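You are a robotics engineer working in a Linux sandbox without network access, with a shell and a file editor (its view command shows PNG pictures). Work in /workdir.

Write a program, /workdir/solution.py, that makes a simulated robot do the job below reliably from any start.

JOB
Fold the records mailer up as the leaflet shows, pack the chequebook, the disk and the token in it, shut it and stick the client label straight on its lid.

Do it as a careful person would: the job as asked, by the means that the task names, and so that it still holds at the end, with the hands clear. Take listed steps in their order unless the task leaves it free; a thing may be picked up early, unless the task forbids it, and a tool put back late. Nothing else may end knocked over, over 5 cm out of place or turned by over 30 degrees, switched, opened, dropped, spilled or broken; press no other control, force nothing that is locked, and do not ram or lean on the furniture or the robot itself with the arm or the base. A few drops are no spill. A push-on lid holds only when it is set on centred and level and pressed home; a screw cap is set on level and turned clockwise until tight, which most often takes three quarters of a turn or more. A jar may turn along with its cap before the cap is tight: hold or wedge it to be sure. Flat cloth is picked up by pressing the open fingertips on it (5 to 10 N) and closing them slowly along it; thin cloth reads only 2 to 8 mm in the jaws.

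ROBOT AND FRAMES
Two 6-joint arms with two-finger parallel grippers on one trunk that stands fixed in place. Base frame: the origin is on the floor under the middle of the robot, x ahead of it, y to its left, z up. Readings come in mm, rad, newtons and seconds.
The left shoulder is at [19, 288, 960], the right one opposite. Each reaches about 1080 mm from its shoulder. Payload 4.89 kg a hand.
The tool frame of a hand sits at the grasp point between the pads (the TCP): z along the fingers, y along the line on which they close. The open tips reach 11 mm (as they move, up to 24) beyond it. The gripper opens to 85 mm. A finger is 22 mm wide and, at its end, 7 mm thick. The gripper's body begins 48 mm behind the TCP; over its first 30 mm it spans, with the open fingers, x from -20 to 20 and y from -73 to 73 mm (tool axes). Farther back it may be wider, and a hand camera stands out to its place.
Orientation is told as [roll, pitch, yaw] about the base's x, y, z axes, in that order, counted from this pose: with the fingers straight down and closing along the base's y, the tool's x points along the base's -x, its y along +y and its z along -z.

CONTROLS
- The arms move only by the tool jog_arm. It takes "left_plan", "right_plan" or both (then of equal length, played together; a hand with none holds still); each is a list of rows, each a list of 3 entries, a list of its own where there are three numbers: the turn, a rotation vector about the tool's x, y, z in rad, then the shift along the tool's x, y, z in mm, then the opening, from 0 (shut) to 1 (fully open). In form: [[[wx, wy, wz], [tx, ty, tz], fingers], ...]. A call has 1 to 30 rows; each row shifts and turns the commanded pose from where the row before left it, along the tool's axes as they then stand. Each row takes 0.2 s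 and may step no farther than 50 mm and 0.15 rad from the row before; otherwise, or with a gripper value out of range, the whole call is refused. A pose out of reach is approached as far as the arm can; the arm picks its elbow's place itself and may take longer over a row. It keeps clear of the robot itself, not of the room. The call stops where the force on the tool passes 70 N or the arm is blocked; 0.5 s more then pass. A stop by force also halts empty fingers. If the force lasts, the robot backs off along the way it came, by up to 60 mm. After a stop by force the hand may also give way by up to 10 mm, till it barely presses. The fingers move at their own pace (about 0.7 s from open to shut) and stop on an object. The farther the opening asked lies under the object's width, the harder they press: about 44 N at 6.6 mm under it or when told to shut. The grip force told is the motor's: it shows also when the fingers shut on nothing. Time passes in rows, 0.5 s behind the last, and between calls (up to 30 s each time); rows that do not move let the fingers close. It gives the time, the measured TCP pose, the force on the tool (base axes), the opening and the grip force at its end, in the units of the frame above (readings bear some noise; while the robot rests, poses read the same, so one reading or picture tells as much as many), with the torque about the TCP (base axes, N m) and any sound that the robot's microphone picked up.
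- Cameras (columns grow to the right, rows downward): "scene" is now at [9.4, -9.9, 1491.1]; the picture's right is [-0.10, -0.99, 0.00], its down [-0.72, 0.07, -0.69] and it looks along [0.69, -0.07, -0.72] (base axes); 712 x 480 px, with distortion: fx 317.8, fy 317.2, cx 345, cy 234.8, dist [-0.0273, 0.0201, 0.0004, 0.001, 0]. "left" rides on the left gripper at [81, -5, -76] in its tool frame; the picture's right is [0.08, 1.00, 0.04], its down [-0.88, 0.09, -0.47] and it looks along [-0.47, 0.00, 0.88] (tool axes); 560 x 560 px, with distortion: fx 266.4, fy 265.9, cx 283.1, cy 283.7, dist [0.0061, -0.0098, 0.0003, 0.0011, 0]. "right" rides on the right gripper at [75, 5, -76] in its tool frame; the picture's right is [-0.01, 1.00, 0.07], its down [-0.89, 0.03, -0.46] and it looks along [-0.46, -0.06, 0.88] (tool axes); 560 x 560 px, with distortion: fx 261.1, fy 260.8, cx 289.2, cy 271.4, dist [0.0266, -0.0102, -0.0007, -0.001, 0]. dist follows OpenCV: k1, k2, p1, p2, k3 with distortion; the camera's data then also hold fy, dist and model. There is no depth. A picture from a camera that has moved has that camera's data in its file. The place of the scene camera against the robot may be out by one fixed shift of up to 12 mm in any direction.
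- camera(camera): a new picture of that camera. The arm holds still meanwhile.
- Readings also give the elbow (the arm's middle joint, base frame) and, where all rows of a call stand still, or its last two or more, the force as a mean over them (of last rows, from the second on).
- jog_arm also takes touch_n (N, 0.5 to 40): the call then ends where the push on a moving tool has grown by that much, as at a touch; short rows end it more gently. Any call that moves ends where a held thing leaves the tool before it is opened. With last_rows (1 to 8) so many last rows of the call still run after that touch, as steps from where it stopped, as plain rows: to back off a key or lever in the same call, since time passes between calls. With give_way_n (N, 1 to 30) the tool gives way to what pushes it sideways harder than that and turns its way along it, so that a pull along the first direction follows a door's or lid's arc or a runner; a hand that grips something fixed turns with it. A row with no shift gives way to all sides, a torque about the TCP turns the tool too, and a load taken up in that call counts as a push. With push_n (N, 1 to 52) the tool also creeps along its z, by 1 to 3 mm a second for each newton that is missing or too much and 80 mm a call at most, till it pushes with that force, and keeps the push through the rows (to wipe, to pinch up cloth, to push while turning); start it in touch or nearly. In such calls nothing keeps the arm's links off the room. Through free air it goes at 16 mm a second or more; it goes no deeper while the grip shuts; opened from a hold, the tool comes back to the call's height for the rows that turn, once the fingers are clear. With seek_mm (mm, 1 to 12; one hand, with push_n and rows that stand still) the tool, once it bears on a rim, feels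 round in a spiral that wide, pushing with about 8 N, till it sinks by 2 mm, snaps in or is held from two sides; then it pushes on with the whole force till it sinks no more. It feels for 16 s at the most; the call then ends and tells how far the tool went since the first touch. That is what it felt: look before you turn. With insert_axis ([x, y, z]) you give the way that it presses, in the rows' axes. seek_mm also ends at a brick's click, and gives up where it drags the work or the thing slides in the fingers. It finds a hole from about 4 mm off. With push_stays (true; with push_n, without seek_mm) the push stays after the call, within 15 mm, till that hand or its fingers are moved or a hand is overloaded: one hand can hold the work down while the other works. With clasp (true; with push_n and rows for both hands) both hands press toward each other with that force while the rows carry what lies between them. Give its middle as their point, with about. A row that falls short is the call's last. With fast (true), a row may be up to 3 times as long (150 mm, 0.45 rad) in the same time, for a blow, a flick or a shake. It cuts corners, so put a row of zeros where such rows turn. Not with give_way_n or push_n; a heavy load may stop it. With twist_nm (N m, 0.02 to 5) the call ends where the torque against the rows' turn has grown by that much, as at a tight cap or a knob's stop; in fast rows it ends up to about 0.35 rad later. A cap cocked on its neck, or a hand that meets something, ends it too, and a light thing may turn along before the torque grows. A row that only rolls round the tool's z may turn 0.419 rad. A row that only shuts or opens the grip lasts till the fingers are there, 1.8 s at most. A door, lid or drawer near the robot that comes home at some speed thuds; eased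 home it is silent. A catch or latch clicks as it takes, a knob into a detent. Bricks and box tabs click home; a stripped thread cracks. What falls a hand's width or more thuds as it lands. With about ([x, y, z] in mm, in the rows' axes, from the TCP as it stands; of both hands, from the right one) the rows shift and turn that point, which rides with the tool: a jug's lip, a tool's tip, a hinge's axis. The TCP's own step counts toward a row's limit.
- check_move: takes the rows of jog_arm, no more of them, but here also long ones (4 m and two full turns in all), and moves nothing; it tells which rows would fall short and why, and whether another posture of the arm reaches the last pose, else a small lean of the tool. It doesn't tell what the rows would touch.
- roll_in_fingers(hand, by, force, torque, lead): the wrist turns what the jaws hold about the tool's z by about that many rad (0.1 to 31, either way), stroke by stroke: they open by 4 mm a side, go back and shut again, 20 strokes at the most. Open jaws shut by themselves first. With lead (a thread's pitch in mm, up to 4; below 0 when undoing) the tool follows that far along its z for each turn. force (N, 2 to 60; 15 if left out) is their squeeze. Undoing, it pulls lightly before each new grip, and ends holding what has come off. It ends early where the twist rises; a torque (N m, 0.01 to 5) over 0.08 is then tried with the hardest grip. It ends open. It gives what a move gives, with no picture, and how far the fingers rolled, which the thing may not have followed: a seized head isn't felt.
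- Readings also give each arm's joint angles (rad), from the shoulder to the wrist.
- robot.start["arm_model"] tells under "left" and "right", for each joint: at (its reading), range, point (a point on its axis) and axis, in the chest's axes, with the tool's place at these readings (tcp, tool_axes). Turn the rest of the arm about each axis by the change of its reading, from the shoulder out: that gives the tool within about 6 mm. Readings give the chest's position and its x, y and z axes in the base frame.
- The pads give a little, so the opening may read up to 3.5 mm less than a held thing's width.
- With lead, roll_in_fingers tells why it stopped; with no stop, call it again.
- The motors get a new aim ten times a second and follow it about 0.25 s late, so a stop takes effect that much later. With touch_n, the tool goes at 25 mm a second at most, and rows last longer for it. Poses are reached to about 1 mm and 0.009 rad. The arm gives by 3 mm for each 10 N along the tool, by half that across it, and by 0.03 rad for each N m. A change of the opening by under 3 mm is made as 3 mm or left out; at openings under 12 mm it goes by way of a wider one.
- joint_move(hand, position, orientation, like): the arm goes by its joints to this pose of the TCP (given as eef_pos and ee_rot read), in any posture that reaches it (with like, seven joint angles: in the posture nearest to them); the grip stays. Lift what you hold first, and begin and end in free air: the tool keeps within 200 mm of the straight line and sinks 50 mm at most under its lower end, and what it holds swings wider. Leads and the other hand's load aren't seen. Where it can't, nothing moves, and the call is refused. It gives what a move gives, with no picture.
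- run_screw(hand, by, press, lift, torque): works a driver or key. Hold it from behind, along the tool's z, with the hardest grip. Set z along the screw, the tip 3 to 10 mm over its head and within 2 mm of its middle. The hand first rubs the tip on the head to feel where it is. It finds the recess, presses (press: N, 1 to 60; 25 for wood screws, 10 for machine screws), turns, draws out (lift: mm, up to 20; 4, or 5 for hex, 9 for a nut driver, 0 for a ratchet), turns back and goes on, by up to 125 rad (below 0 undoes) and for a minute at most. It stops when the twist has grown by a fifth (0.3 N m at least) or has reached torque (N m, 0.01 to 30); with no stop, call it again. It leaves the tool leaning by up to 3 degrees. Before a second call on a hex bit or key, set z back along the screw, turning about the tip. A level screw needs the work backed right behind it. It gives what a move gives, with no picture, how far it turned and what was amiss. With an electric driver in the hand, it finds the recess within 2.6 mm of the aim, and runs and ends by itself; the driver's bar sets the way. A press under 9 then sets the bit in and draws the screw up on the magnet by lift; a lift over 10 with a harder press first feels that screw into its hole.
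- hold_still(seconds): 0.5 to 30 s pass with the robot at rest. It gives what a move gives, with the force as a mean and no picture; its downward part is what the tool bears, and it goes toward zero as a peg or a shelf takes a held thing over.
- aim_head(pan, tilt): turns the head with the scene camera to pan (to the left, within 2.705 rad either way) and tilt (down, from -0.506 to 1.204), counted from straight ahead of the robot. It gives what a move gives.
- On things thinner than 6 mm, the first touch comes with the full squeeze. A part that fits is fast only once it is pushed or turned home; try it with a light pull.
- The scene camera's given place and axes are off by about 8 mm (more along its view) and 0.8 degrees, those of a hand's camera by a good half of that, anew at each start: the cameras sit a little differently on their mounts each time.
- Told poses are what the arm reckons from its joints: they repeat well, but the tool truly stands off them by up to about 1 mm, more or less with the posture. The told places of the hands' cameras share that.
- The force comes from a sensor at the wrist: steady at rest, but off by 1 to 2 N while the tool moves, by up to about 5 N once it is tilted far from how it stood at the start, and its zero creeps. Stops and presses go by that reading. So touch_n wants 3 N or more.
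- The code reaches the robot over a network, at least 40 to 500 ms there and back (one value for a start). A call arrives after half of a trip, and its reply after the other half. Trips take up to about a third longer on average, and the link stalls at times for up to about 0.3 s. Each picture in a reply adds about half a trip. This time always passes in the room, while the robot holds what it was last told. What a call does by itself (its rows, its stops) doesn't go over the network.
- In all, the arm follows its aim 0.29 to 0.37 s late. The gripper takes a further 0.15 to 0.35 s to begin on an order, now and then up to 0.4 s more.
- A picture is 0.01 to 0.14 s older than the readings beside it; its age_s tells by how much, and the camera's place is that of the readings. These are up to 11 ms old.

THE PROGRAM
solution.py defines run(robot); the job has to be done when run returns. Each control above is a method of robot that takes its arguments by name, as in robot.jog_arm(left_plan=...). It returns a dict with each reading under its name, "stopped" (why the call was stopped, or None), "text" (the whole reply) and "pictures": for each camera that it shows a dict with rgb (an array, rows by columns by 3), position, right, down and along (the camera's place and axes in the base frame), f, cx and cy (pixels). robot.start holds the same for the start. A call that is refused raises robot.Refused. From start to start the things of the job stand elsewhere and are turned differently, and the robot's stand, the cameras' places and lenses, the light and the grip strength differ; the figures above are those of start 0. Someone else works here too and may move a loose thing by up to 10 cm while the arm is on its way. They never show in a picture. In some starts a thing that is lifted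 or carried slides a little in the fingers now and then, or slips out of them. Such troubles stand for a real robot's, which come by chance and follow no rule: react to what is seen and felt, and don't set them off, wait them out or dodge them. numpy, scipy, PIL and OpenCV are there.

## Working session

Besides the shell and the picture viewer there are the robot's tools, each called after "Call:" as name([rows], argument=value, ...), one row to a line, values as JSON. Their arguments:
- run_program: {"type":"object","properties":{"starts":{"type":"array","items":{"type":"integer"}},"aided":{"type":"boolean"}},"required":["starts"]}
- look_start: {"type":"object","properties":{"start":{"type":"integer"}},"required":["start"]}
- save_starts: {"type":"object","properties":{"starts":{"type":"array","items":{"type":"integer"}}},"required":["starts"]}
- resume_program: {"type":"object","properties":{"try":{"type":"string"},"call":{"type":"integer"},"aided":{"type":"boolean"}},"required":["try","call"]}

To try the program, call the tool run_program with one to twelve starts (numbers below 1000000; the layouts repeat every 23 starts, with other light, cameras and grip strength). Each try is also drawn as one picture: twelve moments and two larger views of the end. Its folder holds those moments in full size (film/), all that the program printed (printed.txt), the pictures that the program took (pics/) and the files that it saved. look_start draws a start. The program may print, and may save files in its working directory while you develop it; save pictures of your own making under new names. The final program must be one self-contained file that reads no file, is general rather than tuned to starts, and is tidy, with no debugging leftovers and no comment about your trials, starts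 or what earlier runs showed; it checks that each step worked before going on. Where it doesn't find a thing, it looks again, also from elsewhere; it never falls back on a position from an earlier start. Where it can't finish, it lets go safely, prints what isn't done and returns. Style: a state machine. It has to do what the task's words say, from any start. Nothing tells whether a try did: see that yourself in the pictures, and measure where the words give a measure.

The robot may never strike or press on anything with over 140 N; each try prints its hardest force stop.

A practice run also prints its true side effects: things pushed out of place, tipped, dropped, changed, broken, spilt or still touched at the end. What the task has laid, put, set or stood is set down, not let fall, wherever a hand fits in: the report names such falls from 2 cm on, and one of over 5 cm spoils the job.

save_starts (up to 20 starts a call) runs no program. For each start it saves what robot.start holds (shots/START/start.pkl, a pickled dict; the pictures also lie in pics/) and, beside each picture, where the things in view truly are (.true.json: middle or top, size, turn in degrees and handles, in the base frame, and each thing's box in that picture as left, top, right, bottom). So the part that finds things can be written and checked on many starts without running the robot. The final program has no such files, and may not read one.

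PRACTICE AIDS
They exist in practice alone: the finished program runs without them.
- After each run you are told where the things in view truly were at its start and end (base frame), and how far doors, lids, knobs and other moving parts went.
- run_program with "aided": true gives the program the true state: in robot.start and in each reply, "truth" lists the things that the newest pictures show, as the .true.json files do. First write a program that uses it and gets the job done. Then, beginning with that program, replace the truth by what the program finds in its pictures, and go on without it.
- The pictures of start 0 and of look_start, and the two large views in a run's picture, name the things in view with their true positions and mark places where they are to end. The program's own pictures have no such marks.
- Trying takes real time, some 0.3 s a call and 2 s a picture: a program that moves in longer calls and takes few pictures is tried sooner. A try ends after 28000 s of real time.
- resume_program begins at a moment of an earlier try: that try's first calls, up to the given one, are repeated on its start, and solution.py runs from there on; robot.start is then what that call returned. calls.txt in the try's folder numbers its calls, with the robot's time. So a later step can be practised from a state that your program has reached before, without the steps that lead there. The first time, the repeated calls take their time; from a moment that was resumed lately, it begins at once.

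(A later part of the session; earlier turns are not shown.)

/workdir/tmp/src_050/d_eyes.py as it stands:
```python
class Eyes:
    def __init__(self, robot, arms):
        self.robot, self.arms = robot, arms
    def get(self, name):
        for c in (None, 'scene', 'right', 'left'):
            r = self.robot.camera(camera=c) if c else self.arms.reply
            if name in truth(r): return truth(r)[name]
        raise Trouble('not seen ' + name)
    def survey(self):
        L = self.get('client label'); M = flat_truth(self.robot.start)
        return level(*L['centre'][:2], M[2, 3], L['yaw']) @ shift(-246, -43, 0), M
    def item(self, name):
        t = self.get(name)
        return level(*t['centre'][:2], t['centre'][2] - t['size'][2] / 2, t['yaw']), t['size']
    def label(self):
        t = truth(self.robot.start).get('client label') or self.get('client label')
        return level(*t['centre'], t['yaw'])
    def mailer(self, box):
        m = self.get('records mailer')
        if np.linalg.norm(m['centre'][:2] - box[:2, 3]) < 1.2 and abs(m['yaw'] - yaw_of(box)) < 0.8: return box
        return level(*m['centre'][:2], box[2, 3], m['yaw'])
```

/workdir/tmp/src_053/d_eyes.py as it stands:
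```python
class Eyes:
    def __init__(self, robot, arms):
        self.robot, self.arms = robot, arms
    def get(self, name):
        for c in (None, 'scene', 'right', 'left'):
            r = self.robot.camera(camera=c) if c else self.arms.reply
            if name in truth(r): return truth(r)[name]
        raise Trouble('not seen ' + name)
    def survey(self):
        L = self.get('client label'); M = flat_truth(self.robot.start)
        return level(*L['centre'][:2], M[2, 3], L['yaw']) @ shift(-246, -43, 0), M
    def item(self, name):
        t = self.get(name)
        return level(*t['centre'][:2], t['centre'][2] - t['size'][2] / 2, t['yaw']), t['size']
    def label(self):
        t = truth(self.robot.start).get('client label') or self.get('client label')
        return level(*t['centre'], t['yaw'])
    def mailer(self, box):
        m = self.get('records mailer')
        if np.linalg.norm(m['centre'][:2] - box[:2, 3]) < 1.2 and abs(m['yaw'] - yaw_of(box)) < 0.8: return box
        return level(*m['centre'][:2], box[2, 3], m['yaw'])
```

```bash
cd /workdir && cat src/e_job.py | head -420
```

```text
# ---------------------------------------------------------------- the job

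ITEMS = tuple(ITEM_SIZES)
WALL_REST = 85                             # where a well creased wall springs back to
LID_REST = -16                             # the open lid leans back
LID_TOP = 72
LABEL_PLACE = shift(19, 3, LID_TOP)        # in the mailer's frame, as the leaflet shows it
OVER_SLOTS = tool((-83, 0, 8), (33, 0), -X, 55, (-11, 0))
BEFORE_FRONT_WALL = tool((-30, -142, 9), (-20, -45), -X)

# Views: distance from the target, lean of the wrist, swing of that lean off the way to the arm, roll of the camera.
SURVEY_VIEWS = {'right': ((330, 20, 0, 0), (300, 30, 50, 75), (300, 30, -50, -75)), 'left': ((400, 42, 0, 0), (400, 42, 20, 70))}
LABEL_VIEWS = ((150, 34, 0, -60), (115, 42, 0, -105), (130, 38, 0, -90), (170, 36, 20, -90))

CARRY_STEP = 25                            # mm a row, with an item in the hand
ATTEMPTS = 6
RETRY_FROM = {'survey': 'find_blank', 'break_creases': 'fetch_blank', 'square_walls': 'fold_left_ears',
              'roll_right_wall': 'fold_left_ears', 'lock_right_wall': 'fold_left_ears',
              'roll_left_wall': 'take_right_wall', 'lock_left_wall': 'take_right_wall', 'stick_label': 'fetch_label'}


def both(name, angle):
    return {f'{side} {name}': angle for side in HANDS}


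def side_folds(side, angles):
    return {f'{side} {name}': angle for name, angle in zip(('outer wall', 'wall top', 'inner wall'), angles)}


def footprint(slabs):
    return cv2.convexHull(np.concatenate(slabs)[:, 0, :2].astype(np.float32))


def crowds(item, outline, margin):
    """Whether the item, with a margin all round, reaches into a convex outline."""
    grown = dict(item, length=item['length'] + 2 * margin, width=item['width'] + 2 * margin)
    return cv2.intersectConvexConvex(footprint(item_shape(grown)), outline)[0] > 0


def lid_frame(angle):
    """In the mailer's frame: z runs from the lid's hinge along the lid, y out of its top."""
    return shift(0, 59, 70.5) @ turn(X, angle)


def flap_frame(lid, angle):
    return lid_frame(lid) @ shift(0, 0, 114.8) @ turn(X, angle)


def label_pinch(point, slant, gap=0):
    """The lower fingertip under the label at `point`; the hand is swung by `slant` in the plane of its pads."""
    return tool(point, (0, -62), -X, gap, (0, -gap / 2)) @ turn(Y, -slant, (0, 0, tip_reach(gap)))


class Job:
    """State machine: each state does one step, checks it and names the next state."""

    def __init__(self, robot):
        self.robot, self.arms, self.eyes = robot, Arms(robot), Eyes(robot)
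        self.to_do = ['fold the mailer', *(f'pack the {name}' for name in ITEMS), 'shut the mailer', 'stick the label on']
        self.failures = Counter()
        self.resume = None                         # the state to go on with after a mishap
        self.box = None                            # the mailer's frame
        self.folds = dict.fromkeys(CREASES, 0)
        self.locked = set()                        # creases that cannot spring back any more
        self.items = {}                            # as last seen
        self.surveyed = None
        self.desk_edge = None
        self.slant = 0                             # of the hand that holds the label

    # ---- moves in the mailer's frame

    def placed(self, way):
        return [w if np.ndim(w) == 0 else self.box @ w for w in way]

    def stroke(self, hand, way, **options):
        return self.arms.stroke(hand, self.placed(way), **options)

    def over(self, hand, goal, height, gap=None, step=45):
        """Rise to `height` over the pad, cross to `goal` (base frame) and come down on it."""
        def raised(T):
            return shift(0, 0, max(0, self.eyes.pad[2, 3] + height - T[2, 3])) @ T
        opening = [] if gap is None else [gap]
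        self.arms.travel(hand, [raised(self.arms.pose(hand)), *opening, raised(goal), goal], step)

    def reach(self, hand, goal, gap=0, height=130):
        self.over(hand, self.box @ goal, height, gap)

    def work_place(self):
        """On the near end of the desk pad, facing the robot: both arms reach the mailer there."""
        return self.eyes.pad @ level(-245, -30, 0, np.clip(-80 - yaw_of(self.eyes.pad), -60, -45))

    def nearer_hand(self):
        return min(HANDS, key=lambda hand: np.linalg.norm(self.work_place()[:2, 3] - self.arms.base[hand]))

    def stand_clear(self, hand):
        """Out of the other arm's way and of the head's view."""
        place = (520, self.work_place()[1, 3] - SIDE[hand] * 430, self.eyes.pad[2, 3] + 290)
        self.over(hand, tool(place), 250)

    def stand_by(self, hand, forward=18):
        """Over the work place, with the mailer in the hand's view."""
        s = SIDE[hand]
        self.over(hand, self.work_place() @ tool((0, 20, 20), (s * 32, -forward), (s, -0.6, 0)) @ shift(0, 0, -320), 200, 85)

    def pinch(self, hand, what):
        require(0.8 < self.arms.grip(hand, 0) < 5, f'the {what} is not in the jaws')

    def hold_base(self, hand, place, lean, camera, gap=0):
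        self.reach(hand, touching((*place, 7), Z, lean, camera), gap)
        self.arms.press(hand, 32)

    def view(self, hand, target, distance, lean, swing, roll):
        """A shot of the target by this hand's camera."""
        home = unit([*(self.arms.base[hand] - target[:2]), 0])
        leans = np.degrees(np.arctan(np.tan(np.radians(lean)) * apply(turn(Z, swing), home)[:2]))
        self.over(hand, tool(target, leans, apply(turn(Z, roll), home)) @ shift(0, 0, -distance), 200, 85)
        return self.eyes.shot(hand)

    def look(self, folds=(), cameras=CAMERAS):
        """Find the mailer anew, and check that the creases in `folds` have gone to about these angles."""
        expected = {**self.folds, **dict(folds)}
        fit = self.eyes.mailer(self.box, expected, {name for name in CREASES if expected[name]} - self.locked, cameras)
        self.box = place_of(fit.values)
        for name in CREASES:
            if expected[name] - self.folds[name] > 50:
                if_unfolded = fit.cover({**fit.values, name: self.folds[name]})
                require(fit.cover(fit.values) > if_unfolded - 150 and abs(fit.values[name] - expected[name]) < 22,
                        f'the {name} has not stayed folded')
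        self.folds = expected
        return fit

    # ---- finding the work

    def find_blank(self):
        looks = self.failures['find_blank'] + self.failures['survey']
        if looks:
            pan, tilt = self.robot.start['head pan, tilt']
            self.robot.aim_head(pan=pan + (0.35, 0, -0.35)[looks % 3], tilt=tilt)
            for hand in HANDS:
                self.arms.travel(hand, [tool((480, -SIDE[hand] * 600, self.robot.start[hand + '_eef_pos'][2] + 40))])
        self.box = self.eyes.find_blank()
        return 'survey'

    def survey(self):
        shots = []
        for hand, views in SURVEY_VIEWS.items():
            self.stand_clear(OTHER[hand])
            shots += [self.view(hand, apply(self.box, (0, 70, 0)), *view) for view in views]
        self.stand_clear(hand)
        shots.append(self.eyes.shot('scene'))
        self.box = self.eyes.calibrate(shots, self.box, 30)
        self.surveyed = shots, self.box
        self.desk_edge = self.eyes.desk_edge(shots[-1])
        return 'clear_space'

    # ---- handling the items

    def note_items(self, shot, names, middle, size):
        """Remember where the shot shows these items outside the mailer; tells which it shows."""
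        plane = self.eyes.pad @ shift(*middle[:2], -PAD_THICKNESS / 2)
        seen = {name: self.eyes.item(shot, name, plane, (size, size)) for name in names}
        base = footprint(mailer_shape(values_of(self.box))[:1])
        seen = {name: item for name, item in seen.items() if item and not (self.locked and crowds(item, base, -5))}
        self.items.update(seen)
        return seen

    def find_items(self, hand, names):
        """Look down on the near end of the desk, from one place after another, till all of them have been seen."""
        missing = set(names)
        for middle in ((-390, -30, 0), (-330, 110, 0), (-400, -170, 0), (-480, 60, 0)):
            shot = self.view(hand, apply(self.eyes.pad, middle), 290, 0, 0, 0)
            missing -= set(self.note_items(shot, missing, middle, 640))
            if not missing:
                return
        self.stand_clear(hand)
        missing -= set(self.note_items(self.eyes.shot('scene'), missing, (-130, 0), 1000))
        require(not missing, 'not in view: ' + ', '.join(missing))

    def over_item(self, hand, item, height):
        """Fingers straight down across the item, with the camera on the side toward the arm."""
        place = place_of(item)
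        camera = place[:3, 0] * np.sign((self.arms.base[hand] - place[:2, 3]) @ place[:2, 0])
        return tool(place[:3, 3] + height * Z, camera=camera, gap=item['width'])

    def pick(self, hand, name):
        """Take the item with the fingertips just off the desk. It may have been moved since it was last seen."""
        arms = self.arms
        for _ in range(5):
            before = self.items[name]
            self.over(hand, self.over_item(hand, before, 46), 90, before['width'] + 20)
            if not self.note_items(self.eyes.shot(hand), [name], (inv(self.eyes.pad) @ place_of(before))[:, 3], 280):
                self.find_items(hand, [name])
            elif apart(place_of(before), place_of(self.items[name]))[0] < 12:
                break
        else:
            raise Trouble(f'the {name} is not where it seemed to be')
        item = self.items[name]
        arms.travel(hand, [self.over_item(hand, item, 24)])
        arms.feel_down(hand, 32)
        require(arms.tips(hand)[2] < item['z'] + 9, f'the fingers have not got down beside the {name}')
        arms.nudge(hand, (tip_reach(item['width']) - tip_reach(arms.opening(hand)) + 1) * Z)
        require(abs(arms.grip(hand, item['width'] - 9) - item['width']) < 7, f'the {name} is not in the jaws')
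        arms.carrying.add(hand)

    def set_down(self, hand):
        require(self.arms.feel_down(hand, 110, step=2), 'nothing was felt under the thing in the hand')
        self.arms.release(hand, 9)

    def is_parked(self, item):
        """Whether it lies in front of the pad, out of the way of the blank and of the hand that lifts its left side."""
        x, y = (inv(self.eyes.pad) @ place_of(item))[:2, 3]
        swept = footprint(mailer_shape(values_of(self.box)) + mailer_shape(values_of(self.work_place())))
        return x < -PAD_SIZE[0] / 2 - 45 and y < 130 and not crowds(item, swept, 3)

    def parking_place(self, hand, name):
        """A free place on the bare desk between the pad and the robot."""
        others = [footprint(item_shape(item)) for other, item in self.items.items() if other != name]
        for x, y in product((max(self.desk_edge + 55, -505), -430), range(-188, 130, 4)):
            item = dict(self.items[name], **values_of(self.eyes.pad @ level(x, y, -PAD_THICKNESS, 90)))
            in_reach = np.linalg.norm(place_of(item)[:2, 3] - self.arms.base[hand]) > 300
            if in_reach and self.is_parked(item) and not any(crowds(item, other, 12) for other in others):
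                return item
        raise Trouble(f'there is no room to put the {name} aside')

    def clear_space(self):
        hand = self.nearer_hand()
        self.stand_clear(OTHER[hand])
        self.find_items(hand, ITEMS)
        for name in ITEMS:
            if not self.is_parked(self.items[name]):
                place = self.parking_place(hand, name)
                self.pick(hand, name)
                self.over(hand, self.over_item(hand, place, 9), 47, step=CARRY_STEP)
                self.set_down(hand)
                self.items[name] = place
        return 'feel_height'

    # ---- folding

    def feel_height(self):
        """Touch the pad at the work place, and bring the cameras in line with that."""
        hand = self.nearer_hand()
        self.over(hand, self.work_place() @ tool((-40, -50, 12), camera=-Y, gap=20), 90, 20)
        require(self.arms.feel_down(hand, 20, step=2), 'the pad was not felt where it was seen')
        shots, blank = self.surveyed
        rise = self.arms.tips(hand)[2] - blank[2, 3]
        require(abs(rise) < 7, 'something lies on the work place')
        self.box = self.eyes.calibrate(shots, shift(0, 0, rise) @ blank, 0.1)
        return 'fetch_blank'

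    def take_blank(self):
        """Put the fingertips in the two left slots and pinch what lies between; tells the hand's pose on the blank."""
        hand, arms = 'right', self.arms
        self.stroke(hand, [55, OVER_SLOTS])
        arms.feel_down(hand, 14)
        arms.nudge(hand, -2.5 * Z)
        require(abs(arms.grip(hand, 28) - 36.5) < 3, 'the fingers have missed the slots')
        arms.carrying.add(hand)
        held = inv(self.box) @ arms.pose(hand)
        return shift(0, -held[1, 3], 0) @ held

    def fetch_blank(self):
        hand, arms = 'right', self.arms
        self.stand_clear('left')
        for _ in range(4):
            before = self.box
            self.reach(hand, shift(0, 0, 16) @ OVER_SLOTS, 55)
            if self.look(cameras=(hand, 'scene')).values['back wall'] < 8:
                self.folds['back wall'] = 0
            if apart(before, self.box)[0] < 5:
                break
        held = self.take_blank()
        try:
            arms.travel(hand, [shift(0, 0, 4) @ arms.pose(hand)])
            self.box = self.work_place()
            self.stroke(hand, [shift(0, 0, 4) @ held], rad=0.07)
            self.stroke(hand, [held])
        finally:
            self.box = place_of(dict(values_of(arms.pose(hand) @ inv(held)), z=self.box[2, 3]))
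        arms.release(hand, 18)
        return 'break_creases'

    def wall_push(self, s, end, angle, lean, radius):
        """The fingers of side `s` behind the front (end -1) or the back wall (end 1) at this angle."""
        along = np.array([0, end * cos(angle), sin(angle)])
        behind = np.array([0, end * sin(angle), -cos(angle)])
        give = np.interp(angle, (130, 145, 162), (0, 7, 13))
        return touching((s * 30, end * 59, 1.5 - give) + radius * along + 1.5 * behind, behind, (s * 20, lean), s * X)

    def front_wall_arc(self, end):
        return [self.wall_push(-1, -1, a, np.interp(a, (70, 150), (-45, -10)), np.interp(a, (20, 90), (60, 54)))
                for a in range(18, end + 1, 9)]

    def break_creases(self):
        """Start the back crease by tipping the blank on it; that lets a finger under the front wall, too."""
        def tipped(*angles):
            return [shift(0, 0, 2) @ rocked_back(angle) @ held for angle in angles]
        self.reach('left', BEFORE_FRONT_WALL, height=70)
        held, arc = self.take_blank(), self.front_wall_arc(45)
        if not self.folds['back wall']:
            self.folds['back wall'] = 12
            self.stroke('right', tipped(11, 22, 34, 45))
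            self.stroke('right', tipped(34, 22, 13))
        self.stroke('right', tipped(13))
        self.stroke('left', arc[:1])
        self.stroke('right', tipped(9))
        self.arms.release('right', 18)
        self.folds['front wall'] = 17
        self.hold_base('right', (40, 24), (18, 0), -Y)
        self.stroke('left', arc)
        self.stroke('left', arc[::-1] + [BEFORE_FRONT_WALL])
        self.stand_by('left')
        seen = self.look().values
        require(seen['back wall'] > 5 and seen['front wall'] > 8, 'the long creases have not given')
        return 'raise_back_wall'

    def raise_back_wall(self):
        def finger(x, y, z, out, back):
            return tool((x, y, z), (out, back), X)
        self.hold_base('left', (-25, -38), (0, -38), -Y, 40)
        self.reach('right', finger(100, 266, 28, 48, -14))
        self.stroke('right', [finger(70, 266, 28, 48, -14), finger(70, 260, 65, 50, -14), finger(70, 238, 110, 50, -6),
                              finger(70, 208, 145, 50, 4), finger(70, 165, 178, 48, 16), finger(68, 112, 195, 42, 28),
                              finger(55, 80, 190, 25, 32)])
        self.stroke('right', [finger(35, 80, 120, 20, 32), finger(30, 74, 70, 20, 32)])
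        arc = [self.wall_push(1, 1, a, np.interp(a, (90, 150), (32, 10)), 54) for a in range(90, 163, 9)]
        self.stroke('right', arc, rest=2)
        self.stroke('right', arc[::-1] + [finger(70, 95, 40, 35, 35), finger(170, 125, 40, 40, 25)])
        self.stand_by('right')
        self.look({'back wall': 81, 'lid': LID_REST, **both('back ear', -36)})
        return 'raise_front_wall'

    def raise_front_wall(self):
        self.hold_base('right', (40, 24), (18, 0), -Y)
        self.reach('left', BEFORE_FRONT_WALL, height=70)
        arc = self.front_wall_arc(162)
        self.stroke('left', arc, rest=2)
        self.stroke('left', arc[:6:-1] + [tool((-30, -100, 45), (-20, -35), -X)])
        self.stand_by('left')
        self.stand_by('right')
        self.look({'front wall': WALL_REST, **both('front ear', -38)})
        return 'fold_right_ears'

    def ear_push(self, s, end, angle):
        wall = np.interp(angle, (110, 170), (80, 70)) if end > 0 else 80
        up = np.array([0, end * cos(wall), sin(wall)])
        inward = np.array([0, -end * sin(wall), cos(wall)])
        along = s * X * cos(angle) + inward * sin(angle)
        behind = s * X * sin(angle) - inward * cos(angle)
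        lean = (s * 42, np.interp(angle, (20, 130), (0, -26)) if end > 0 else np.interp(angle, (110, 170), (0, 18)))
        height = np.interp(angle, (60, 140), (22, 15 if end > 0 else 33))
        return touching((s * 87.5, end * 59, 1.5) + height * up + 40 * along + 1.5 * behind, behind, lean, s * X)

    def on_front_wall(self, hand, angle, sunk=0):
        s = SIDE[hand]
        return shift(0, 0, -sunk) @ turn(X, 90 - angle, (0, -59, 1.5)) @ tool((s * 35, -59, 30), (s * 20, 0), s * X, 3)

    def fold_ears(self, hand):
        """Turn one side's ears in while the other hand holds the front wall."""
        s, holder = SIDE[hand], OTHER[hand]
        self.reach(holder, self.on_front_wall(holder, WALL_REST), 30)
        self.pinch(holder, 'front wall')
        self.stroke(holder, [self.on_front_wall(holder, 80, sunk=4)])
        for end in (1, -1):
            start = tool((s * 165, end * 122, 24), (s * 42, 0), s * X)
            self.reach(hand, start, height=0)
            self.stroke(hand, [shift(-s * 50, 0, 0) @ start] + [self.ear_push(s, end, a) for a in np.linspace(-40, 174, 13)], rest=1)
            self.stroke(hand, [self.ear_push(s, end, a) for a in (150, 125, 100, 75)] + [tool((s * 165, end * 8, 30), (s * 42, 0), s * X)])

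    def side_point(self, s, folds, radius):
        """A point on the back of an inner wall, and the normal there, with the side's three creases at `folds`."""
        angles = np.cumsum([*folds, -90])
        ways = np.column_stack([s * cos(angles), 0 * angles, sin(angles)])
        return np.array([s * 90.8, 0, 1.5]) + (69.2, 7.3, radius, 1.5) @ ways, ways[3]

    def side_push(self, s, folds, radius, lean, gap):
        """The upper finger behind the inner wall."""
        point, normal = self.side_point(s, folds, radius)
        edge = 7 if normal @ (-s * cos(lean), 0, sin(lean)) < 0 else 0
        return tool(point, (s * lean, 0), -Y, gap, (0, s * (gap / 2 + edge)))

    def fold_right_ears(self):
        self.fold_ears('right')
        self.stand_by('right')
        self.stroke('left', [self.on_front_wall('left', WALL_REST)])
        self.arms.grip('left', 25)
        self.stand_by('left')
        self.look({'right front ear': 88, 'right back ear': 88, 'back wall': 70})
        return 'fold_left_ears'

    def fold_left_ears(self):
        self.fold_ears('left')
        self.stand_by('left')
        seen = self.look({'left front ear': 88, 'left back ear': 88, 'back wall': 66, 'front wall': 80}).values
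        self.folds['back wall'] = seen['back wall']
        return 'square_walls'

    def square_walls(self):
        """Pinch the left back ear and turn it down to the floor, which stands the back wall upright."""
        arms = self.arms

        def on_ear(wall):
            return turn(X, wall - 90, (0, 59, 1.5)) @ turn(Z, -7, (-87.5, 59, 0)) @ tool((-87.5, 32, 28), (0, -20), -Y, 3)

        def resistance():
            lever = arms.pose('left')[:3, 3] - apply(self.box, (0, 59, 1.5))
            return -(arms.moment('left') + np.cross(lever, arms.force('left')) / 1000) @ self.box[:3, 0]
        sagged = np.clip(self.folds['back wall'], 62, 74)
        self.reach('left', shift(0, 0, 55) @ on_ear(sagged), 38, height=150)
        require(not self.stroke('left', [on_ear(sagged)], step=5, touch_n=8), 'the fingers have not got round the ear')
        self.pinch('left', 'left back ear')
        self.stroke('right', [self.on_front_wall('right', 90)])
        arms.grip('right', 25)
        felt = []
        for wall in np.arange(sagged + 5, 110, 3):
            self.stroke('left', [on_ear(wall)])
            felt.append(resistance())
            if felt[-1] > np.median(felt) + 0.35:
                break
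        self.stroke('left', [shift(0, 0, -3) @ on_ear(wall - 4)])
```

```bash
cd /workdir && sed -n 420,800p src/e_job.py
```

```text
        self.stroke('left', [shift(0, 0, -3) @ on_ear(wall - 4)])
        require(self.look({'back wall': 90, 'front wall': 88}).values['back wall'] > 82, 'the back wall does not stand upright')
        return 'roll_right_wall'

    def roll_over(self, hand):
        """Tip the box to get under its side, lay that over the ears, and shut the jaws on it."""
        s, holder = SIDE[hand], OTHER[hand]
        held = inv(self.box) @ self.arms.pose(holder)
        self.stroke(holder, [turn(Y, -s * 8, (-s * 91, 0, 0)) @ held])
        under = [tool((s * x, 0, z), (s * 48, 0), -Y) for x, z in ((255, 9), (226, 9), (222, 20))]
        self.reach(hand, under[0])
        self.stroke(hand, under)
        self.stroke(holder, [shift(0, 0, -3) @ held])
        if not self.locked:
            self.look(side_folds(hand, (11, 6, 5)))
        way = []
        for a, gap in [(16, 0), (24, 0)] + [(34, gap) for gap in range(0, 81, 8)] + [(a, 80) for a in range(42, 91, 8)]:
            way += [gap, self.side_push(s, (a, 9, 9), np.interp(a, (34, 90), (54, 56)), np.interp(a, (50, 90), (48, 36)), gap)]
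        self.stroke(hand, way)
        self.stroke(hand, [self.side_push(s, (90, a, 9), 56 - a / 20, 36, 80) for a in range(21, 82, 12)], step=10)
        way = []
        for a in range(3, 85, 3):
            top = np.interp(a, (20, 65), (90, 58))
            dx, _, dz = self.side_point(s, (90, top, 90 + a - top), 52 - a / 20)[0] - (s * 92.5, 0, 27)
            way += self.round_wall(s, np.hypot(dx, dz), np.degrees(np.arctan(-dz / dx)))
        self.arms.clicks = 0
        self.stroke(hand, way + self.round_wall(s, 13.5), rest=2)
        self.free_tabs(hand)

    def round_wall(self, s, gap, lean=0):
        """Opening and pose with the outer fingertip on the outer wall."""
        return [gap, tool((s * 92.5, 0, 25), (lean, 0), -Y, gap, (0, -s * gap / 2))]

    def free_tabs(self, hand):
        """Where the tabs drag on the base, rock the jaws so that they lift the inner wall."""
        s = SIDE[hand]
        for _ in range(4):
            gap = self.arms.opening(hand)
            if gap < 16.5:
                return
            upright, rocked = (self.round_wall(s, gap, s * lean)[1] for lean in (0, min(9, 1.2 * (gap - 10))))
            self.stroke(hand, [0, upright, rocked], rest=2)
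            self.stroke(hand, [upright] + self.round_wall(s, 13.5), rest=2)
        raise Trouble(f'the {hand} inner wall does not come down')

    def press_tabs_home(self, hand):
        """The other hand presses on the rolled wall while the jaws round it bring the tabs to their slots."""
        s, other, arms = SIDE[hand], OTHER[hand], self.arms

        def presser(x, y, z):
            return touching((s * x, y, z), Z, (-s * 57.5, -36), (s * 0.42, -0.91, 0))
        self.reach(other, presser(10, -60, 100))
        self.stroke(other, [presser(50, -52, 88), presser(88, -45, 80)])
        unloaded = arms.force(other)[2]
        arms.feel_down(other, 16)
        resting = arms.pose(other)
        for force, squeeze in ((36, 0), (44, 8), (50, 0), (52, 6), (55, 0), (55, 9)):
            self.stroke(hand, [squeeze, self.round_wall(s, 10)[1]], rest=3)
            require(arms.opening(hand) > 7.5, f'the {hand} wall is not doubled in the jaws')
            for _ in range(2):
                arms.nudge(other, np.clip((arms.force(other)[2] - unloaded - force) / ARM_STIFFNESS, -16, 0) * Z, step=4)
            clicked = arms.clicks >= 2
            self.stroke(hand, [13, self.round_wall(s, 11)[1]], rest=3)
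            if clicked:
                break
            arms.stroke(other, [resting], step=6)
        require(arms.clicks >= 2, f'the tabs of the {hand} wall have not clicked home')
        self.stroke(hand, [8, self.round_wall(s, 10)[1]], rest=1)
        arms.nudge(other, 36 * Z)
        self.reach(other, presser(10, -60, 100), height=0)
        rolled = {'front wall': 90, 'back wall': 90, f'{hand} front ear': 90, f'{hand} back ear': 90, **side_folds(hand, (90, 86, 94))}
        self.folds.update(rolled)
        self.locked.update(rolled)

    def roll_right_wall(self):
        self.roll_over('right')
        return 'lock_right_wall'

    def lock_right_wall(self):
        self.arms.nudge('left', 4 * Z)
        self.arms.grip('left', 25)
        self.press_tabs_home('right')
        return 'roll_left_wall'

    def take_right_wall(self):
        self.reach('right', shift(12, 0, 0) @ self.round_wall(1, 34)[1], 34)
        self.stroke('right', [0, self.round_wall(1, 10)[1]], rest=2)
        require(7.5 < self.arms.opening('right') < 13, 'the right wall is not in the jaws')
        return 'roll_left_wall'

    def roll_left_wall(self):
        self.roll_over('left')
        return 'lock_left_wall'

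    def lock_left_wall(self):
        self.arms.grip('right', 25)
        self.press_tabs_home('left')
        self.arms.grip('left', 25)
        self.stand_by('right')
        return 'seat_walls'

    def hold_wall(self, hand, x=87, y=-15, force=24):
        """Hold the box down with the fingertips' edge across the top of a side wall."""
        s = SIDE[hand]
        self.reach(hand, touching((s * x, y, 77), Z, (s * 26.6, -40.9), (s * 0.87, 0.5, 0)))
        self.arms.press(hand, force)

    def seat_walls(self):
        for hand in HANDS:
            self.hold_wall(hand, 85, 0, 40)
            self.stand_by(hand)
        return 'fold_wings'

    def fold_wing(self, hand):
        """Crease a wing while the other hand pinches the far corner of the lid."""
        s, holder, lid = SIDE[hand], OTHER[hand], lid_frame(LID_REST)
        corner = lid @ tool((-s * 56, 0, 101), (-s * 38, 0), -s * X, 3)
        off_corner = corner @ shift(0, 0, -65)

        def push(angle):
            wing = lid @ turn(Z, -s * angle, (s * 79.3, 0, 0))
            lean = (s * 45, np.interp(angle, (0, 150), (10, -12)))
            return touching(apply(wing, (s * 123, 1.5, 66)), wing[:3, 1], lean, s * X)
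        self.reach(holder, off_corner, 60, 0)
        self.stroke(holder, [corner])
        self.pinch(holder, 'lid')
        self.reach(hand, shift(s * 50, 0, 0) @ push(-15), height=0)
        self.stroke(hand, [push(a) for a in range(-15, 166, 15)], rest=2)
        self.stroke(hand, [push(a) for a in (135, 105, 70)] + [shift(s * 50, 0, 0) @ push(70)])
        self.arms.grip(holder, 30)
        self.stroke(holder, [off_corner])
        self.stand_by(holder)
        self.stand_by(hand)

    def fold_wings(self):
        self.look()
        for hand in HANDS:
            if not self.folds[hand + ' wing']:
                self.fold_wing(hand)
                self.look({hand + ' wing': 85})
        return 'fold_tuck_flap'

    def fold_tuck_flap(self):
        hand = self.nearer_hand()
        s = SIDE[hand]

        def on_flap(lid, flap, off=0):
            return flap_frame(lid, flap) @ tool((s * 15, 0, 42), (s * 20, 0), s * X, 3) @ shift(0, 0, -off)
        self.hold_wall(OTHER[hand])
        self.reach(hand, on_flap(LID_REST, 0, 45), 70, 290)
        self.stroke(hand, [on_flap(LID_REST, 0)])
        self.pinch(hand, 'tuck flap')
        self.stroke(hand, [on_flap(np.interp(a, (0, 130), (LID_REST, -55)), a) for a in range(10, 131, 10)], rest=1)
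        self.stroke(hand, [on_flap(-45, 110), on_flap(-35, 90), on_flap(-26, 70)])
        self.arms.grip(hand, 40)
        self.stroke(hand, [on_flap(-26, 70, 60)])
        self.stand_by(hand)
        self.stand_by(OTHER[hand])
        self.look({'lid': -25, 'tuck flap': 67})
        self.to_do.remove('fold the mailer')
        return 'pack'

    # ---- packing and shutting

    def item_in_hand(self, hand, name):
        tips = self.arms.tips(hand)
        return self.eyes.item(self.eyes.shot(hand), name, level(*tips - 1.5 * Z, yaw_of(self.arms.pose(hand))), (180, 140))

    def put_in(self, hand, name, floor):
        """Carry the item low to the box, lift it over the front wall and set it on what lies there."""
        arms = self.arms

        def holding(y, height):
            return self.box @ tool((0, y, height), camera=-Y, gap=arms.opening(hand))
        if (inv(self.box) @ arms.pose(hand))[1, 3] < -125:
            self.over(hand, holding(-135, 26), 47, step=CARRY_STEP)
        for _ in range(3):
            self.over(hand, holding(0, 84), 104, step=CARRY_STEP)
            item = self.item_in_hand(hand, name)
            if item:
                arms.nudge(hand, (self.box - place_of(item))[:3, 3] * (1, 1, 0))
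            if arms.feel_down(hand, 90 - floor) and apply(inv(self.box), arms.tips(hand))[2] < floor + 14:
                arms.release(hand, 9)
                return
        self.over(hand, holding(-150, 26), 104, step=CARRY_STEP)
        raise Trouble(f'the {name} does not go down into the mailer')

    def lies_inside(self, hand, name, floor):
        self.reach(hand, tool((0, -10, 130), camera=-Y, gap=85), 85)
        item = self.eyes.item(self.eyes.shot(hand), name, self.box @ shift(0, 0, floor), (240, 200))
        return item and (np.abs((inv(self.box) @ place_of(item))[:2, 3]) < (70, 45)).all()

    def pack(self):
        hand = self.nearer_hand()
        self.stand_clear(OTHER[hand])
        for count, name in enumerate(ITEMS):
            floor = 3 + 16 * count
            if f'pack the {name}' not in self.to_do:
                continue
            if not (self.failures['pack'] and self.lies_inside(hand, name, floor)):
                self.find_items(hand, [name])
                self.pick(hand, name)
                self.put_in(hand, name, floor)
                require(self.lies_inside(hand, name, floor), f'the {name} is not seen in the mailer')
            self.to_do.remove(f'pack the {name}')
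        self.stand_by(hand)
        self.stand_by(OTHER[hand])
        return 'shut_lid'

    def lid_angle(self, folds=()):
        fit = self.look(folds)
        return max(range(-26, 91, 2), key=lambda lid: fit.cover({**fit.values, 'lid': lid}))

    def shut_lid(self):
        """One finger leads the tuck flap in behind the front wall, and the other takes the lid down."""
        hand, arms = self.nearer_hand(), self.arms
        s = SIDE[hand]

        def astride(lid, lift=0):
            flap = np.interp(lid, (-26, -15, 10, 40, 58, 72), (70, 85, 105, 116, 116, 104))
            edge = 7 * (lid + flap < 90)
            on_flap = apply(flap_frame(lid, flap), (0, 1.5 + lift, 31 + edge))
            _, dy, dz = apply(lid_frame(lid), (0, 1.5, 54)) - on_flap
            lean, gap = max(0, np.degrees(np.arctan2(dz, dy))), max(52, np.hypot(dy, max(0, dz)))
            return gap, tool(on_flap, (0, -lean), s * X, gap, (0, s * (gap / 2 + edge)))

        def on_lid(lid):
            return 85, tool(apply(lid_frame(lid), (0, 1.5, 54)), (0, np.interp(lid, (72, 91), (-10, 3))), s * X, 85, (0, -s * 42.5))
        start = np.clip(self.lid_angle() - 6, -26, 56)
        gap, over_flap = astride(start, 25)
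        self.reach(hand, over_flap, gap, 270)
        self.hold_wall(OTHER[hand], 94, -28)
        self.stroke(hand, [w for lid in range(start, 61, 2) for w in astride(lid)])
        self.stroke(hand, [w for lid in range(62, 73, 2) for w in astride(lid)])
        self.stroke(hand, [w for lid in range(73, 82, 2) for w in on_lid(lid)], step=4)
        self.stroke(hand, [w for lid in range(83, 92, 2) for w in on_lid(lid)], step=4)
        self.reach(hand, tool((0, -42, 95), camera=s * X), 0, 125)
        self.stroke(hand, [tool((0, -42, 71), camera=s * X)], step=5, rest=1)
        self.stand_by(hand)
        self.stand_by(OTHER[hand])
        require(self.lid_angle({'lid': 90, 'tuck flap': 88}) > 83, 'the lid has not stayed down')
        self.to_do.remove('shut the mailer')
        return 'fetch_label'

    # ---- labelling

    def find_label(self):
        """Its place on the dispenser, from two views by the right hand."""
        self.stand_clear('right')
        near, shots = dict(values_of(self.eyes.dispenser()), droop=0), []
        for view in LABEL_VIEWS:
            shots.append(self.view('right', apply(place_of(near), (0, -20, 0)), *view))
            found = len(shots) > 1 and self.eyes.label(shots[-2:], LABEL_FREE_END, near, 90, z=5)
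            if found:
                return place_of(found)
        raise Trouble('there is no label on the dispenser')

    def fetch_label(self):
        """Pinch the label's free end, aslant where the arm would not reach otherwise, and peel it off upward."""
        hand, arms = 'right', self.arms
        label = self.find_label()
        for self.slant in range(0, 41, 5):
            pinch = label @ label_pinch(LABEL_PINCH, self.slant)
            if np.linalg.norm(apply(pinch, WRIST)[:2] - arms.base[hand]) < WRIST_REACH:
                break
        self.over(hand, shift(*label[:3, 1] * -40) @ pinch, 140, 30)
        require(not arms.stroke(hand, [pinch], step=5, touch_n=8), 'the fingers have met the dispenser')
        require(arms.grip(hand, 0) < 1.5, 'the fingers have shut on more than the label')
        arms.nudge(hand, 60 * Z, step=4)
        return 'stick_label'

    def label_offset(self):
        """How the label sits in the fingers, off where it should; the left hand's camera looks at it."""
        meant = self.arms.pose('right') @ inv(label_pinch(LABEL_PINCH, self.slant))
        for lean, distance in (((-28, -3), 115), ((-34, 10), 140)):
            self.reach('left', LABEL_PLACE @ tool((0, 15, 33), lean, -Y) @ shift(0, 0, -distance), 85, 200)
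            found = self.eyes.label([self.eyes.shot('left')], LABEL, dict(values_of(meant), droop=33), 30, droop=5, z=1)
            if found:
                return inv(place_of(found)) @ place_of(values_of(meant))
        raise Trouble('the label is not in the fingers')

    def stick_label(self):
        """Lay the label on the lid, far end first; the left hand pins it while the right lets go."""
        arms, lowest = self.arms, 6 + 5 * sin(self.slant)
        offset = np.eye(4)

        def holding(height, gap=0):
            return LABEL_PLACE @ offset @ label_pinch((0, 40 - np.sqrt(65.5 ** 2 - height ** 2), height), self.slant, gap)
        self.reach('right', shift(0, 0, 12) @ holding(36), 0, 150)
        offset = self.label_offset()
        self.stroke('right', [holding(h) for h in np.linspace(36, lowest, 6)], step=4)
        self.reach('left', LABEL_PLACE @ touching((0, 22, 8), Z, (-35, 10), -X))
        arms.press('left', 8)
        self.stroke('right', [14, holding(lowest, 14)], rest=2)
        arms.nudge('right', self.box[:3, 1] * -34, step=3)
        self.stand_by('left')
        self.stand_by('right')
        return 'press_label'

    def label_on_lid(self):
        """The label's place in the mailer's frame."""
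        self.reach('right', tool((10, 20, 190), camera=-Y), 85)
        found = self.eyes.label([self.eyes.shot('right')], LABEL, dict(values_of(self.box @ LABEL_PLACE), droop=0), 50)
        require(found, 'the label is not on the lid')
        return inv(self.box) @ place_of(found)

    def press_label(self):
        label = self.label_on_lid()
        for y in (30, 10, -10, -30):
            self.reach('right', label @ tool((0, y, 8), camera=-Y, gap=30), 30, 100)
            self.arms.feel_down('right', 16, 5)
            self.arms.nudge('right', -3 * Z, step=2, rest=1)
        require(abs(yaw_of(self.label_on_lid())) < 6, 'the label is not straight')
        self.stand_by('right')
        require(self.lid_angle() > 83, 'the lid has not stayed down')
        self.to_do.remove('stick the label on')
        return 'done'

    # ---- after a mishap

    def let_go(self):
        """Free the hand that was at work first, while the other may still hold the mailer."""
        for hand, step in product((self.arms.last_moved, OTHER[self.arms.last_moved]), (self.free_hand, self.stand_by)):
            with suppress(Trouble, self.robot.Refused):
                step(hand)

    def free_hand(self, hand):
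        """Set down what it carries, open its jaws and draw it back along its fingers."""
        arms = self.arms
        arms.aim[hand] = arms.pose(hand)
        if hand in arms.carrying:
            self.set_down(hand)
        elif 1 < arms.opening(hand) < 50:
            arms.release(hand, 18 if arms.opening(hand) > 24 else 55)
        if arms.tips(hand)[2] < self.box[2, 3] + 260:
            arms.travel(hand, [arms.pose(hand) @ shift(0, 0, -60)], 10)

    def find_mailer(self):
        """See where the mailer stands now; while there is folding to do, slide it back by its front wall."""
        if self.failures['find_mailer'] % 2:
            for hand in HANDS:
                self.stand_by(hand, 35)
        wall, hand = self.look().values['front wall'], self.nearer_hand()
        distance, angle = apart(self.box, self.work_place())
        if 'fold the mailer' in self.to_do and wall > 60 and (distance > 30 or angle > 0.17):
            self.reach(hand, self.on_front_wall(hand, wall), 30)
            self.pinch(hand, 'front wall')
            self.box = self.work_place()
            self.stroke(hand, [self.on_front_wall(hand, wall)], step=8, rad=0.05)
            self.arms.grip(hand, 25)
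            self.stand_by(hand)
            self.look()
        return self.resume

    def run(self, state='find_blank'):
        while state != 'done':
            try:
                state = getattr(self, state)()
            except (Trouble, self.robot.Refused) as trouble:
                print(f'{state}: {trouble}')
                self.failures[state] += 1
                if self.box is not None:
                    self.let_go()
                if self.failures[state] >= ATTEMPTS:
                    print('Not done:', ', '.join(self.to_do))
                    return
                if state != 'find_mailer':
                    self.resume = RETRY_FROM.get(state, state)
                state = 'find_mailer' if self.folds['back wall'] > 45 else self.resume


def run(robot):
    Job(robot).run()
```

```bash
cd /workdir && cat src/d_eyes.py
```

```text
# ---------------------------------------------------------------- finding things

ITEM_SIZES = {'chequebook': (91, 53, 15), 'disk': (86, 53, 16), 'token': (70, 42, 16)}
DESK_LEVEL = shift(800, 0, 740)            # where the search for the blank begins
NEUTRAL_TINT = (0.015, 0.05)               # midway between card and desk pad, without a colour cast
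ORIGIN = values_of(np.eye(4))


def block(size):
    return np.ones((size, size), np.uint8)


class Eyes:
    """Finds the things of the job. The flat blank on its blue pad is the gauge for places and colours."""

    def __init__(self, robot):
        self.robot = robot
        self.mounts = {camera: np.zeros(6) for camera in CAMERAS}
        self.tints = {}
        self.pad = None

    def shot(self, camera):
        return Shot(camera, self.robot.camera(camera=camera)['pictures'][camera], self.mounts[camera])

    def on_pad(self, shot):
        return shot.mask(pad_shape(values_of(self.pad)), -3)

    def warmth(self, shot):
        """0 for the pad's tint, 1 for the card's."""
        card, pad = self.tints[shot.camera]
        return (shot.tint - pad) @ (card - pad) / max((card - pad) @ (card - pad), 1e-3)

    def find_blank(self):
        """The flat blank's rough place, and with it the pad's, from the head's camera."""
        shot = self.shot('scene')
        warm = shot.tint.sum(-1)
        warm = np.clip(warm - np.median(warm), -0.5, 0.5)
        contrast, blank = shot.search(warm, mailer_shape(ORIGIN), DESK_LEVEL, (1400, 1800), 8, range(0, 360, 6), 30)
        require(contrast > 0.25, 'the flat mailer is not in view')
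        slabs = mailer_shape(values_of(blank))
        self.tints['scene'] = shot.tint_of(shot.mask(slabs, -2)), shot.tint_of(shot.mask(slabs, 8) & ~shot.mask(slabs, 3))
        fit = self.fit_blank([shot], blank, dict(x=50, y=50, z=30, yaw=10))
        blank = place_of(fit.refine((8, 6, 4, 3, 3)))
        blue = np.maximum(ramp(self.warmth(shot), 0.45, 0.15), shot.mask(mailer_shape(fit.values), 2))
        contrast, self.pad = shot.search(blue, pad_shape(ORIGIN), shift(*blank[:3, 3]), (1400, 1400), 10, range(-90, 90, 3), 30)
        require(fit.match > 0.6 and contrast > 0.5, 'the flat mailer and its pad are not in full view')
        return blank

    def fit_blank(self, shots, blank, spread):
        return Fit(mailer_shape, values_of(blank), spread, shots, lambda shot: ramp(self.warmth(shot), 0.3, 0.85))

    def calibrate(self, shots, blank, doubt):
        """Place the blank, the pad and the cameras' mounts so that all shots agree; `doubt` is that of the height."""
        slabs = mailer_shape(values_of(blank))
        for camera in CAMERAS:
            self.tints[camera] = np.mean([(shot.tint_of(shot.mask(slabs, -3)), shot.tint_of(self.on_pad(shot) & ~shot.mask(slabs, 3)))
                                          for shot in shots if shot.camera == camera], 0)
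        fit = self.fit_blank(shots, blank, dict(x=50, y=50, z=doubt, yaw=10))
        blank = place_of(fit.refine((30, 24, 18, 12, 8, 6, 4, 3, 3, 3), CAMERAS))
        require(fit.match > 0.6, 'the cameras do not agree on the flat mailer')
        fit = Fit(pad_shape, dict(values_of(self.pad), z=blank[2, 3]), dict(x=50, y=50, yaw=10), shots,
                  lambda shot: ramp(self.warmth(shot), 0.45, 0.15))
        self.pad = place_of(fit.refine((30, 20, 12, 8, 5, 3)))
        return blank

    def desk_edge(self, shot):
        """The x, in the pad's frame, at which the desk ends toward the robot."""
        strip = self.pad @ level(-570, 0, -PAD_THICKNESS, 180)
        view = shot.from_above(np.dstack([shot.light, 3 * shot.tint]), strip, (330, 400), 5)
        change = np.linalg.norm(np.median(view[:, 3:] - view[:, :-3], 0), axis=-1)
        return -417 - 5 * np.argmax(np.append(change, 1) > 0.12)

    def card(self, shot, slabs):
        """How like the mailer each pixel is: warm in tint, and of a colour that the desk beside it lacks."""
        warm, near = ramp(self.warmth(shot), 0.45, 0.8), shot.mask(slabs, 45)
        card = near & (warm > 0.9) & (self.on_pad(shot) | shot.mask(slabs, -4))
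        desk = near & (warm > 0.3) & ~card & ~shot.mask(slabs, 6)
        colours = np.dstack([(shot.light - 2.5) / 0.1, (shot.tint - self.tints[shot.camera][0] + 0.3) / 0.025])
        bins = np.clip(colours, 0, 31).astype(int) @ (32 ** 2, 32, 1)
        of_card, of_desk = (gaussian_filter(np.bincount(bins[part], minlength=32 ** 3).reshape(32, 32, 32) * 1.0, 0.7).ravel()
                            for part in (card, desk))
        return warm * cv2.GaussianBlur(((of_card + 0.5) / (of_card + of_desk + 0.7))[bins], (0, 0), 0.8)

    def mailer(self, box, folds, loose, cameras):
        """The mailer's fit, from where it was last seen; the creases in `loose` may stand well off `folds`."""
        guess, shots = dict(folds, tilt=0, rock=0, **values_of(box)), [self.shot(camera) for camera in cameras]
        spread = dict({name: 10 if name in loose else 1 for name in CREASES}, x=20, y=20, yaw=10, tilt=0.7)
        if 0 < folds['back wall'] < 45:
            spread['rock'] = 8             # the lid may outweigh the rest
        fits = []
        for _ in range(4):
            fit = Fit(mailer_shape, guess, spread, shots, lambda shot: self.card(shot, mailer_shape(guess)))
            place = place_of(fit.refine((20, 14, 10, 7, 5, 4, 3, 3)))
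            fits.append(fit)
            if fit.match < 0.45:
                guess = fit.slide((40, 20, 20, 10, 10, 5))
            elif apart(place, place_of(guess))[0] > 12:
                guess = dict(guess, **values_of(place))
            else:
                return fit
        fit = max(fits, key=lambda fit: fit.match)
        require(fit.match > 0.33, 'the mailer does not look as it should')
        return fit

    def paint(self, shot, name):
        """How like this item each pixel is: green, red, or yellow beside dark keys and print."""
        red, yellow = np.moveaxis(shot.tint - np.mean(self.tints[shot.camera], 0) + NEUTRAL_TINT, -1, 0)
        paints = {'chequebook': ramp(np.minimum(-red, yellow + 0.05), 0.05, 0.4), 'disk': ramp(red - abs(yellow), 0.15, 0.6)}
        others = cv2.dilate(ramp(sum(paints.values()), 0.05, 0.45), block(5))
        busy = cv2.morphologyEx(shot.light, cv2.MORPH_GRADIENT, block(9 if shot.camera == 'scene' else 15))
        wood = np.clip(np.percentile(yellow - abs(red), 85), 0.1, 0.25)
        paints['token'] = ramp(yellow - abs(red) - wood, 0, 0.3) * ramp(busy, 0.15, 0.4) * (1 - others)
        return paints[name]

    def item(self, shot, name, plane, size):
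        """The item's values, if the shot shows it standing on this patch of the plane."""
        length, width, height = ITEM_SIZES[name]
        print_size = 2 * int(8 * shot.focus[0] / apart(shot.eye(), plane)[0]) + 1
        paint = cv2.morphologyEx(cv2.medianBlur(self.paint(shot, name).astype(np.float32), 3), cv2.MORPH_CLOSE, block(print_size))
        contrast, place = shot.search(paint, [slab(centred(length, width), 0, 0)], shift(0, 0, 0.8 * height) @ plane,
                                      size, 4, range(0, 180, 12), 15)
        guess = dict(values_of(place), z=plane[2, 3], length=length, width=width, height=height)
        fit = Fit(item_shape, guess, dict(x=20, y=20, yaw=20, length=4, width=3), [shot], lambda _: paint)
        fit.refine((10, 7, 5, 4, 3))
        return fit.values if contrast > 0.17 and fit.match > 0.5 else None

    def dispenser(self):
        """The rough place of the label, at the front of the dispenser's dark body."""
        shot = self.shot('scene')
        on_pad = self.on_pad(shot)
        dark = ramp(shot.rgb[..., 2] / np.median(shot.rgb[on_pad, 2]), 0.75, 0.55) * on_pad
        contrast, body = shot.search(dark, [slab(centred(90, 150), 0, 0)], self.pad @ shift(0, 0, 35), PAD_SIZE, 5, [0], 25)
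        require(contrast > 0.4, 'the label dispenser is not in view')
        away = unit((body - shot.eye())[:3, 3] * (1, 1, 0))
        return shift(*45 * away) @ body @ shift(0, -70, 35)

    def label(self, shots, outline, near, span, **spread):
        """The label's values, if it lies within `span` of the values `near`; `outline` is the part that stands out."""
        def shape(values, outline=outline):
            return [apply(label_frame(values), slab(outline, 0, 0))]

        def white(shot):
            return np.log(shot.rgb.min(-1) + 10)

        def paper(shot):
            face = shot.mask(shape(guess, 0.85 * LABEL))
            return np.maximum(face, ramp(white(shot) - np.percentile(np.append(white(shot)[face], 0), 80), -0.45, -0.1))
        last = shots[-1]
        ground = cv2.morphologyEx(white(last), cv2.MORPH_CLOSE, block(7))
        score = ramp(ground - np.median(ground[self.on_pad(last)]), 0, 0.7)
        contrast, place = last.search(score, [slab(LABEL, 0, 0)], label_frame(near), (100 + 2 * span,) * 2, 2, [0], 12)
        dx, dy = (place - label_frame(near))[:2, 3]
        guess = dict(near, x=near['x'] + dx, y=near['y'] + dy)
        fit = Fit(shape, guess, dict(spread, x=20, y=20, yaw=10), shots, paper)
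        fit.refine((12, 8, 6, 4, 3, 3))
        return fit.values if contrast > 0.2 and fit.match > 0.55 else None
```

```bash
cd /workdir && cat dev/mk.py dev/redo.py; ls dev; cat runs/057_start86/pics/169_left.json | head -50
```

```text
"""mk.py [from=RUN:state] [first=state] [stop=state] [x=extra.py] [final=1]"""
import sys, glob, pickle, base64, re
def source(a):
    src = ''.join(open(f).read() for f in sorted(glob.glob('/workdir/src/[a-z]_*.py')))
    if a.get('final'): return src
    if 'x' in a: src += '\n' + open('/workdir/dev/' + a['x']).read()
    saved, call = '', 0
    if 'from' in a:
        run, st = a['from'].split(':'); f = glob.glob(f'/workdir/runs/{run}*/at_{st}.pkl'); f = sorted(f, key=len)[0]
        raw = open(f, 'rb').read(); saved = base64.b64encode(raw).decode(); call = pickle.loads(raw)['call']
        print('resume', f.split('/')[3], 'call', call)
    states = sorted((set(re.findall(r"return '(\w+)'", src)) | set(re.findall(r"^    '(\w+)': '", src, re.M)) | {'find_blank', 'find_mailer', 'take_right_wall'}) & set(re.findall(r'def (\w+)\(self\)', src)))
    return src + f"\nSAVED = {saved!r}\nCALL0 = {call}\nSTOP = {a.get('stop')!r}\nFIRST = {a.get('first')!r}\nSTATES = {states}\nQUIET = {bool(a.get('quiet'))}\n" + open('/workdir/dev/overlay.py').read()
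if __name__ == '__main__':
    open('/workdir/solution.py', 'w').write(source(dict(x.split('=') for x in sys.argv[1:])))
"""redo.py RUN STATE pic pic ... [fold=angle ...]: fit the mailer again on saved pictures"""
from common import *
run, state = sys.argv[1:3]
d = pickle.load(open(f'/workdir/runs/{run}/at_{state}.pkl', 'rb'))
e = Eyes(None); e.__dict__.update(d['eyes']); pics = {}; T = {}
for a in sys.argv[3:]:
    if '=' not in a:
        r = rec(f'/workdir/runs/{run}/pic_{int(a):03d}.pkl'); pics.update(r['pics']); T.update(r['truth'])
folds = dict(d['job']['folds']); LONG = {v: k.replace('lid wing', 'wing') for k, v in SHORT.items()}
folds.update({LONG[a.split('=')[0]]: float(a.split('=')[1]) for a in sys.argv[3:] if '=' in a})
e.robot = Cam(pics); fits = []; old = Fit.refine
def ref(s, *a):
    v = old(s, *a); fits.append(s); print('match %.2f' % s.match, {k: round(float(x), 1) for k, x in v.items() if abs(x) > 1}); return v
Fit.refine = ref
try: e.mailer(d['job']['box'], folds, {n for n in CREASES if folds[n]} - d['job']['locked'], list(pics))
except Trouble as t: print(t)
m = T['records mailer']; print('truth', m['centre'], m['yaw'], m['tilt'], {v: T['records mailer ' + k]['now'] for k, v in SHORT.items() if abs(T.get('records mailer ' + k, {}).get('now', 0)) > 1})
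f = fits[0]; ims = []
for shot, like in f.views:
    ims.append(overlay(shot, mailer_shape(f.values), like, zoom=3 if shot.camera == 'scene' else 1))
    s2 = Shot.__new__(Shot); s2.__dict__.update(shot.__dict__); s2.rgb = np.dstack([like * 255] * 3); ims.append(overlay(s2, mailer_shape(f.values), like, zoom=3 if shot.camera == 'scene' else 1))
show(ims, 2)
aided_eyes.py
common.py
dry.py
dry_stubs.py
e1.py
e10.py
e2.py
e3.py
e4.py
e5.py
e6.py
e7.py
e8.py
e9.py
ev_item.py
ev_item2.py
ev_lid.py
ev_mailer.py
ev_prev.py
ev_survey.py
inject.py
kin.py
layouts.py
lg.sh
lib0.py
lib1.py
mk.py
mk_inject.py
overlay.py
recs.py
redo.py
redo_item.py
sheet.py
vis0.py
x1.py
x_rec.py
x_view.py
{"position": [492.0, 147.3, 1054.2], "right": [0.8515, 0.5244, 0.0092], "down": [0.2793, -0.4682, 0.8384], "along": [0.4439, -0.7112, -0.5451], "f": 289.6, "cx": 270.4, "cy": 287.0, "fy": 289.9, "dist": [0.0101, -0.0149, 0.0013, -0.0017, 0], "model": "radial", "age_s": 0.117}
```

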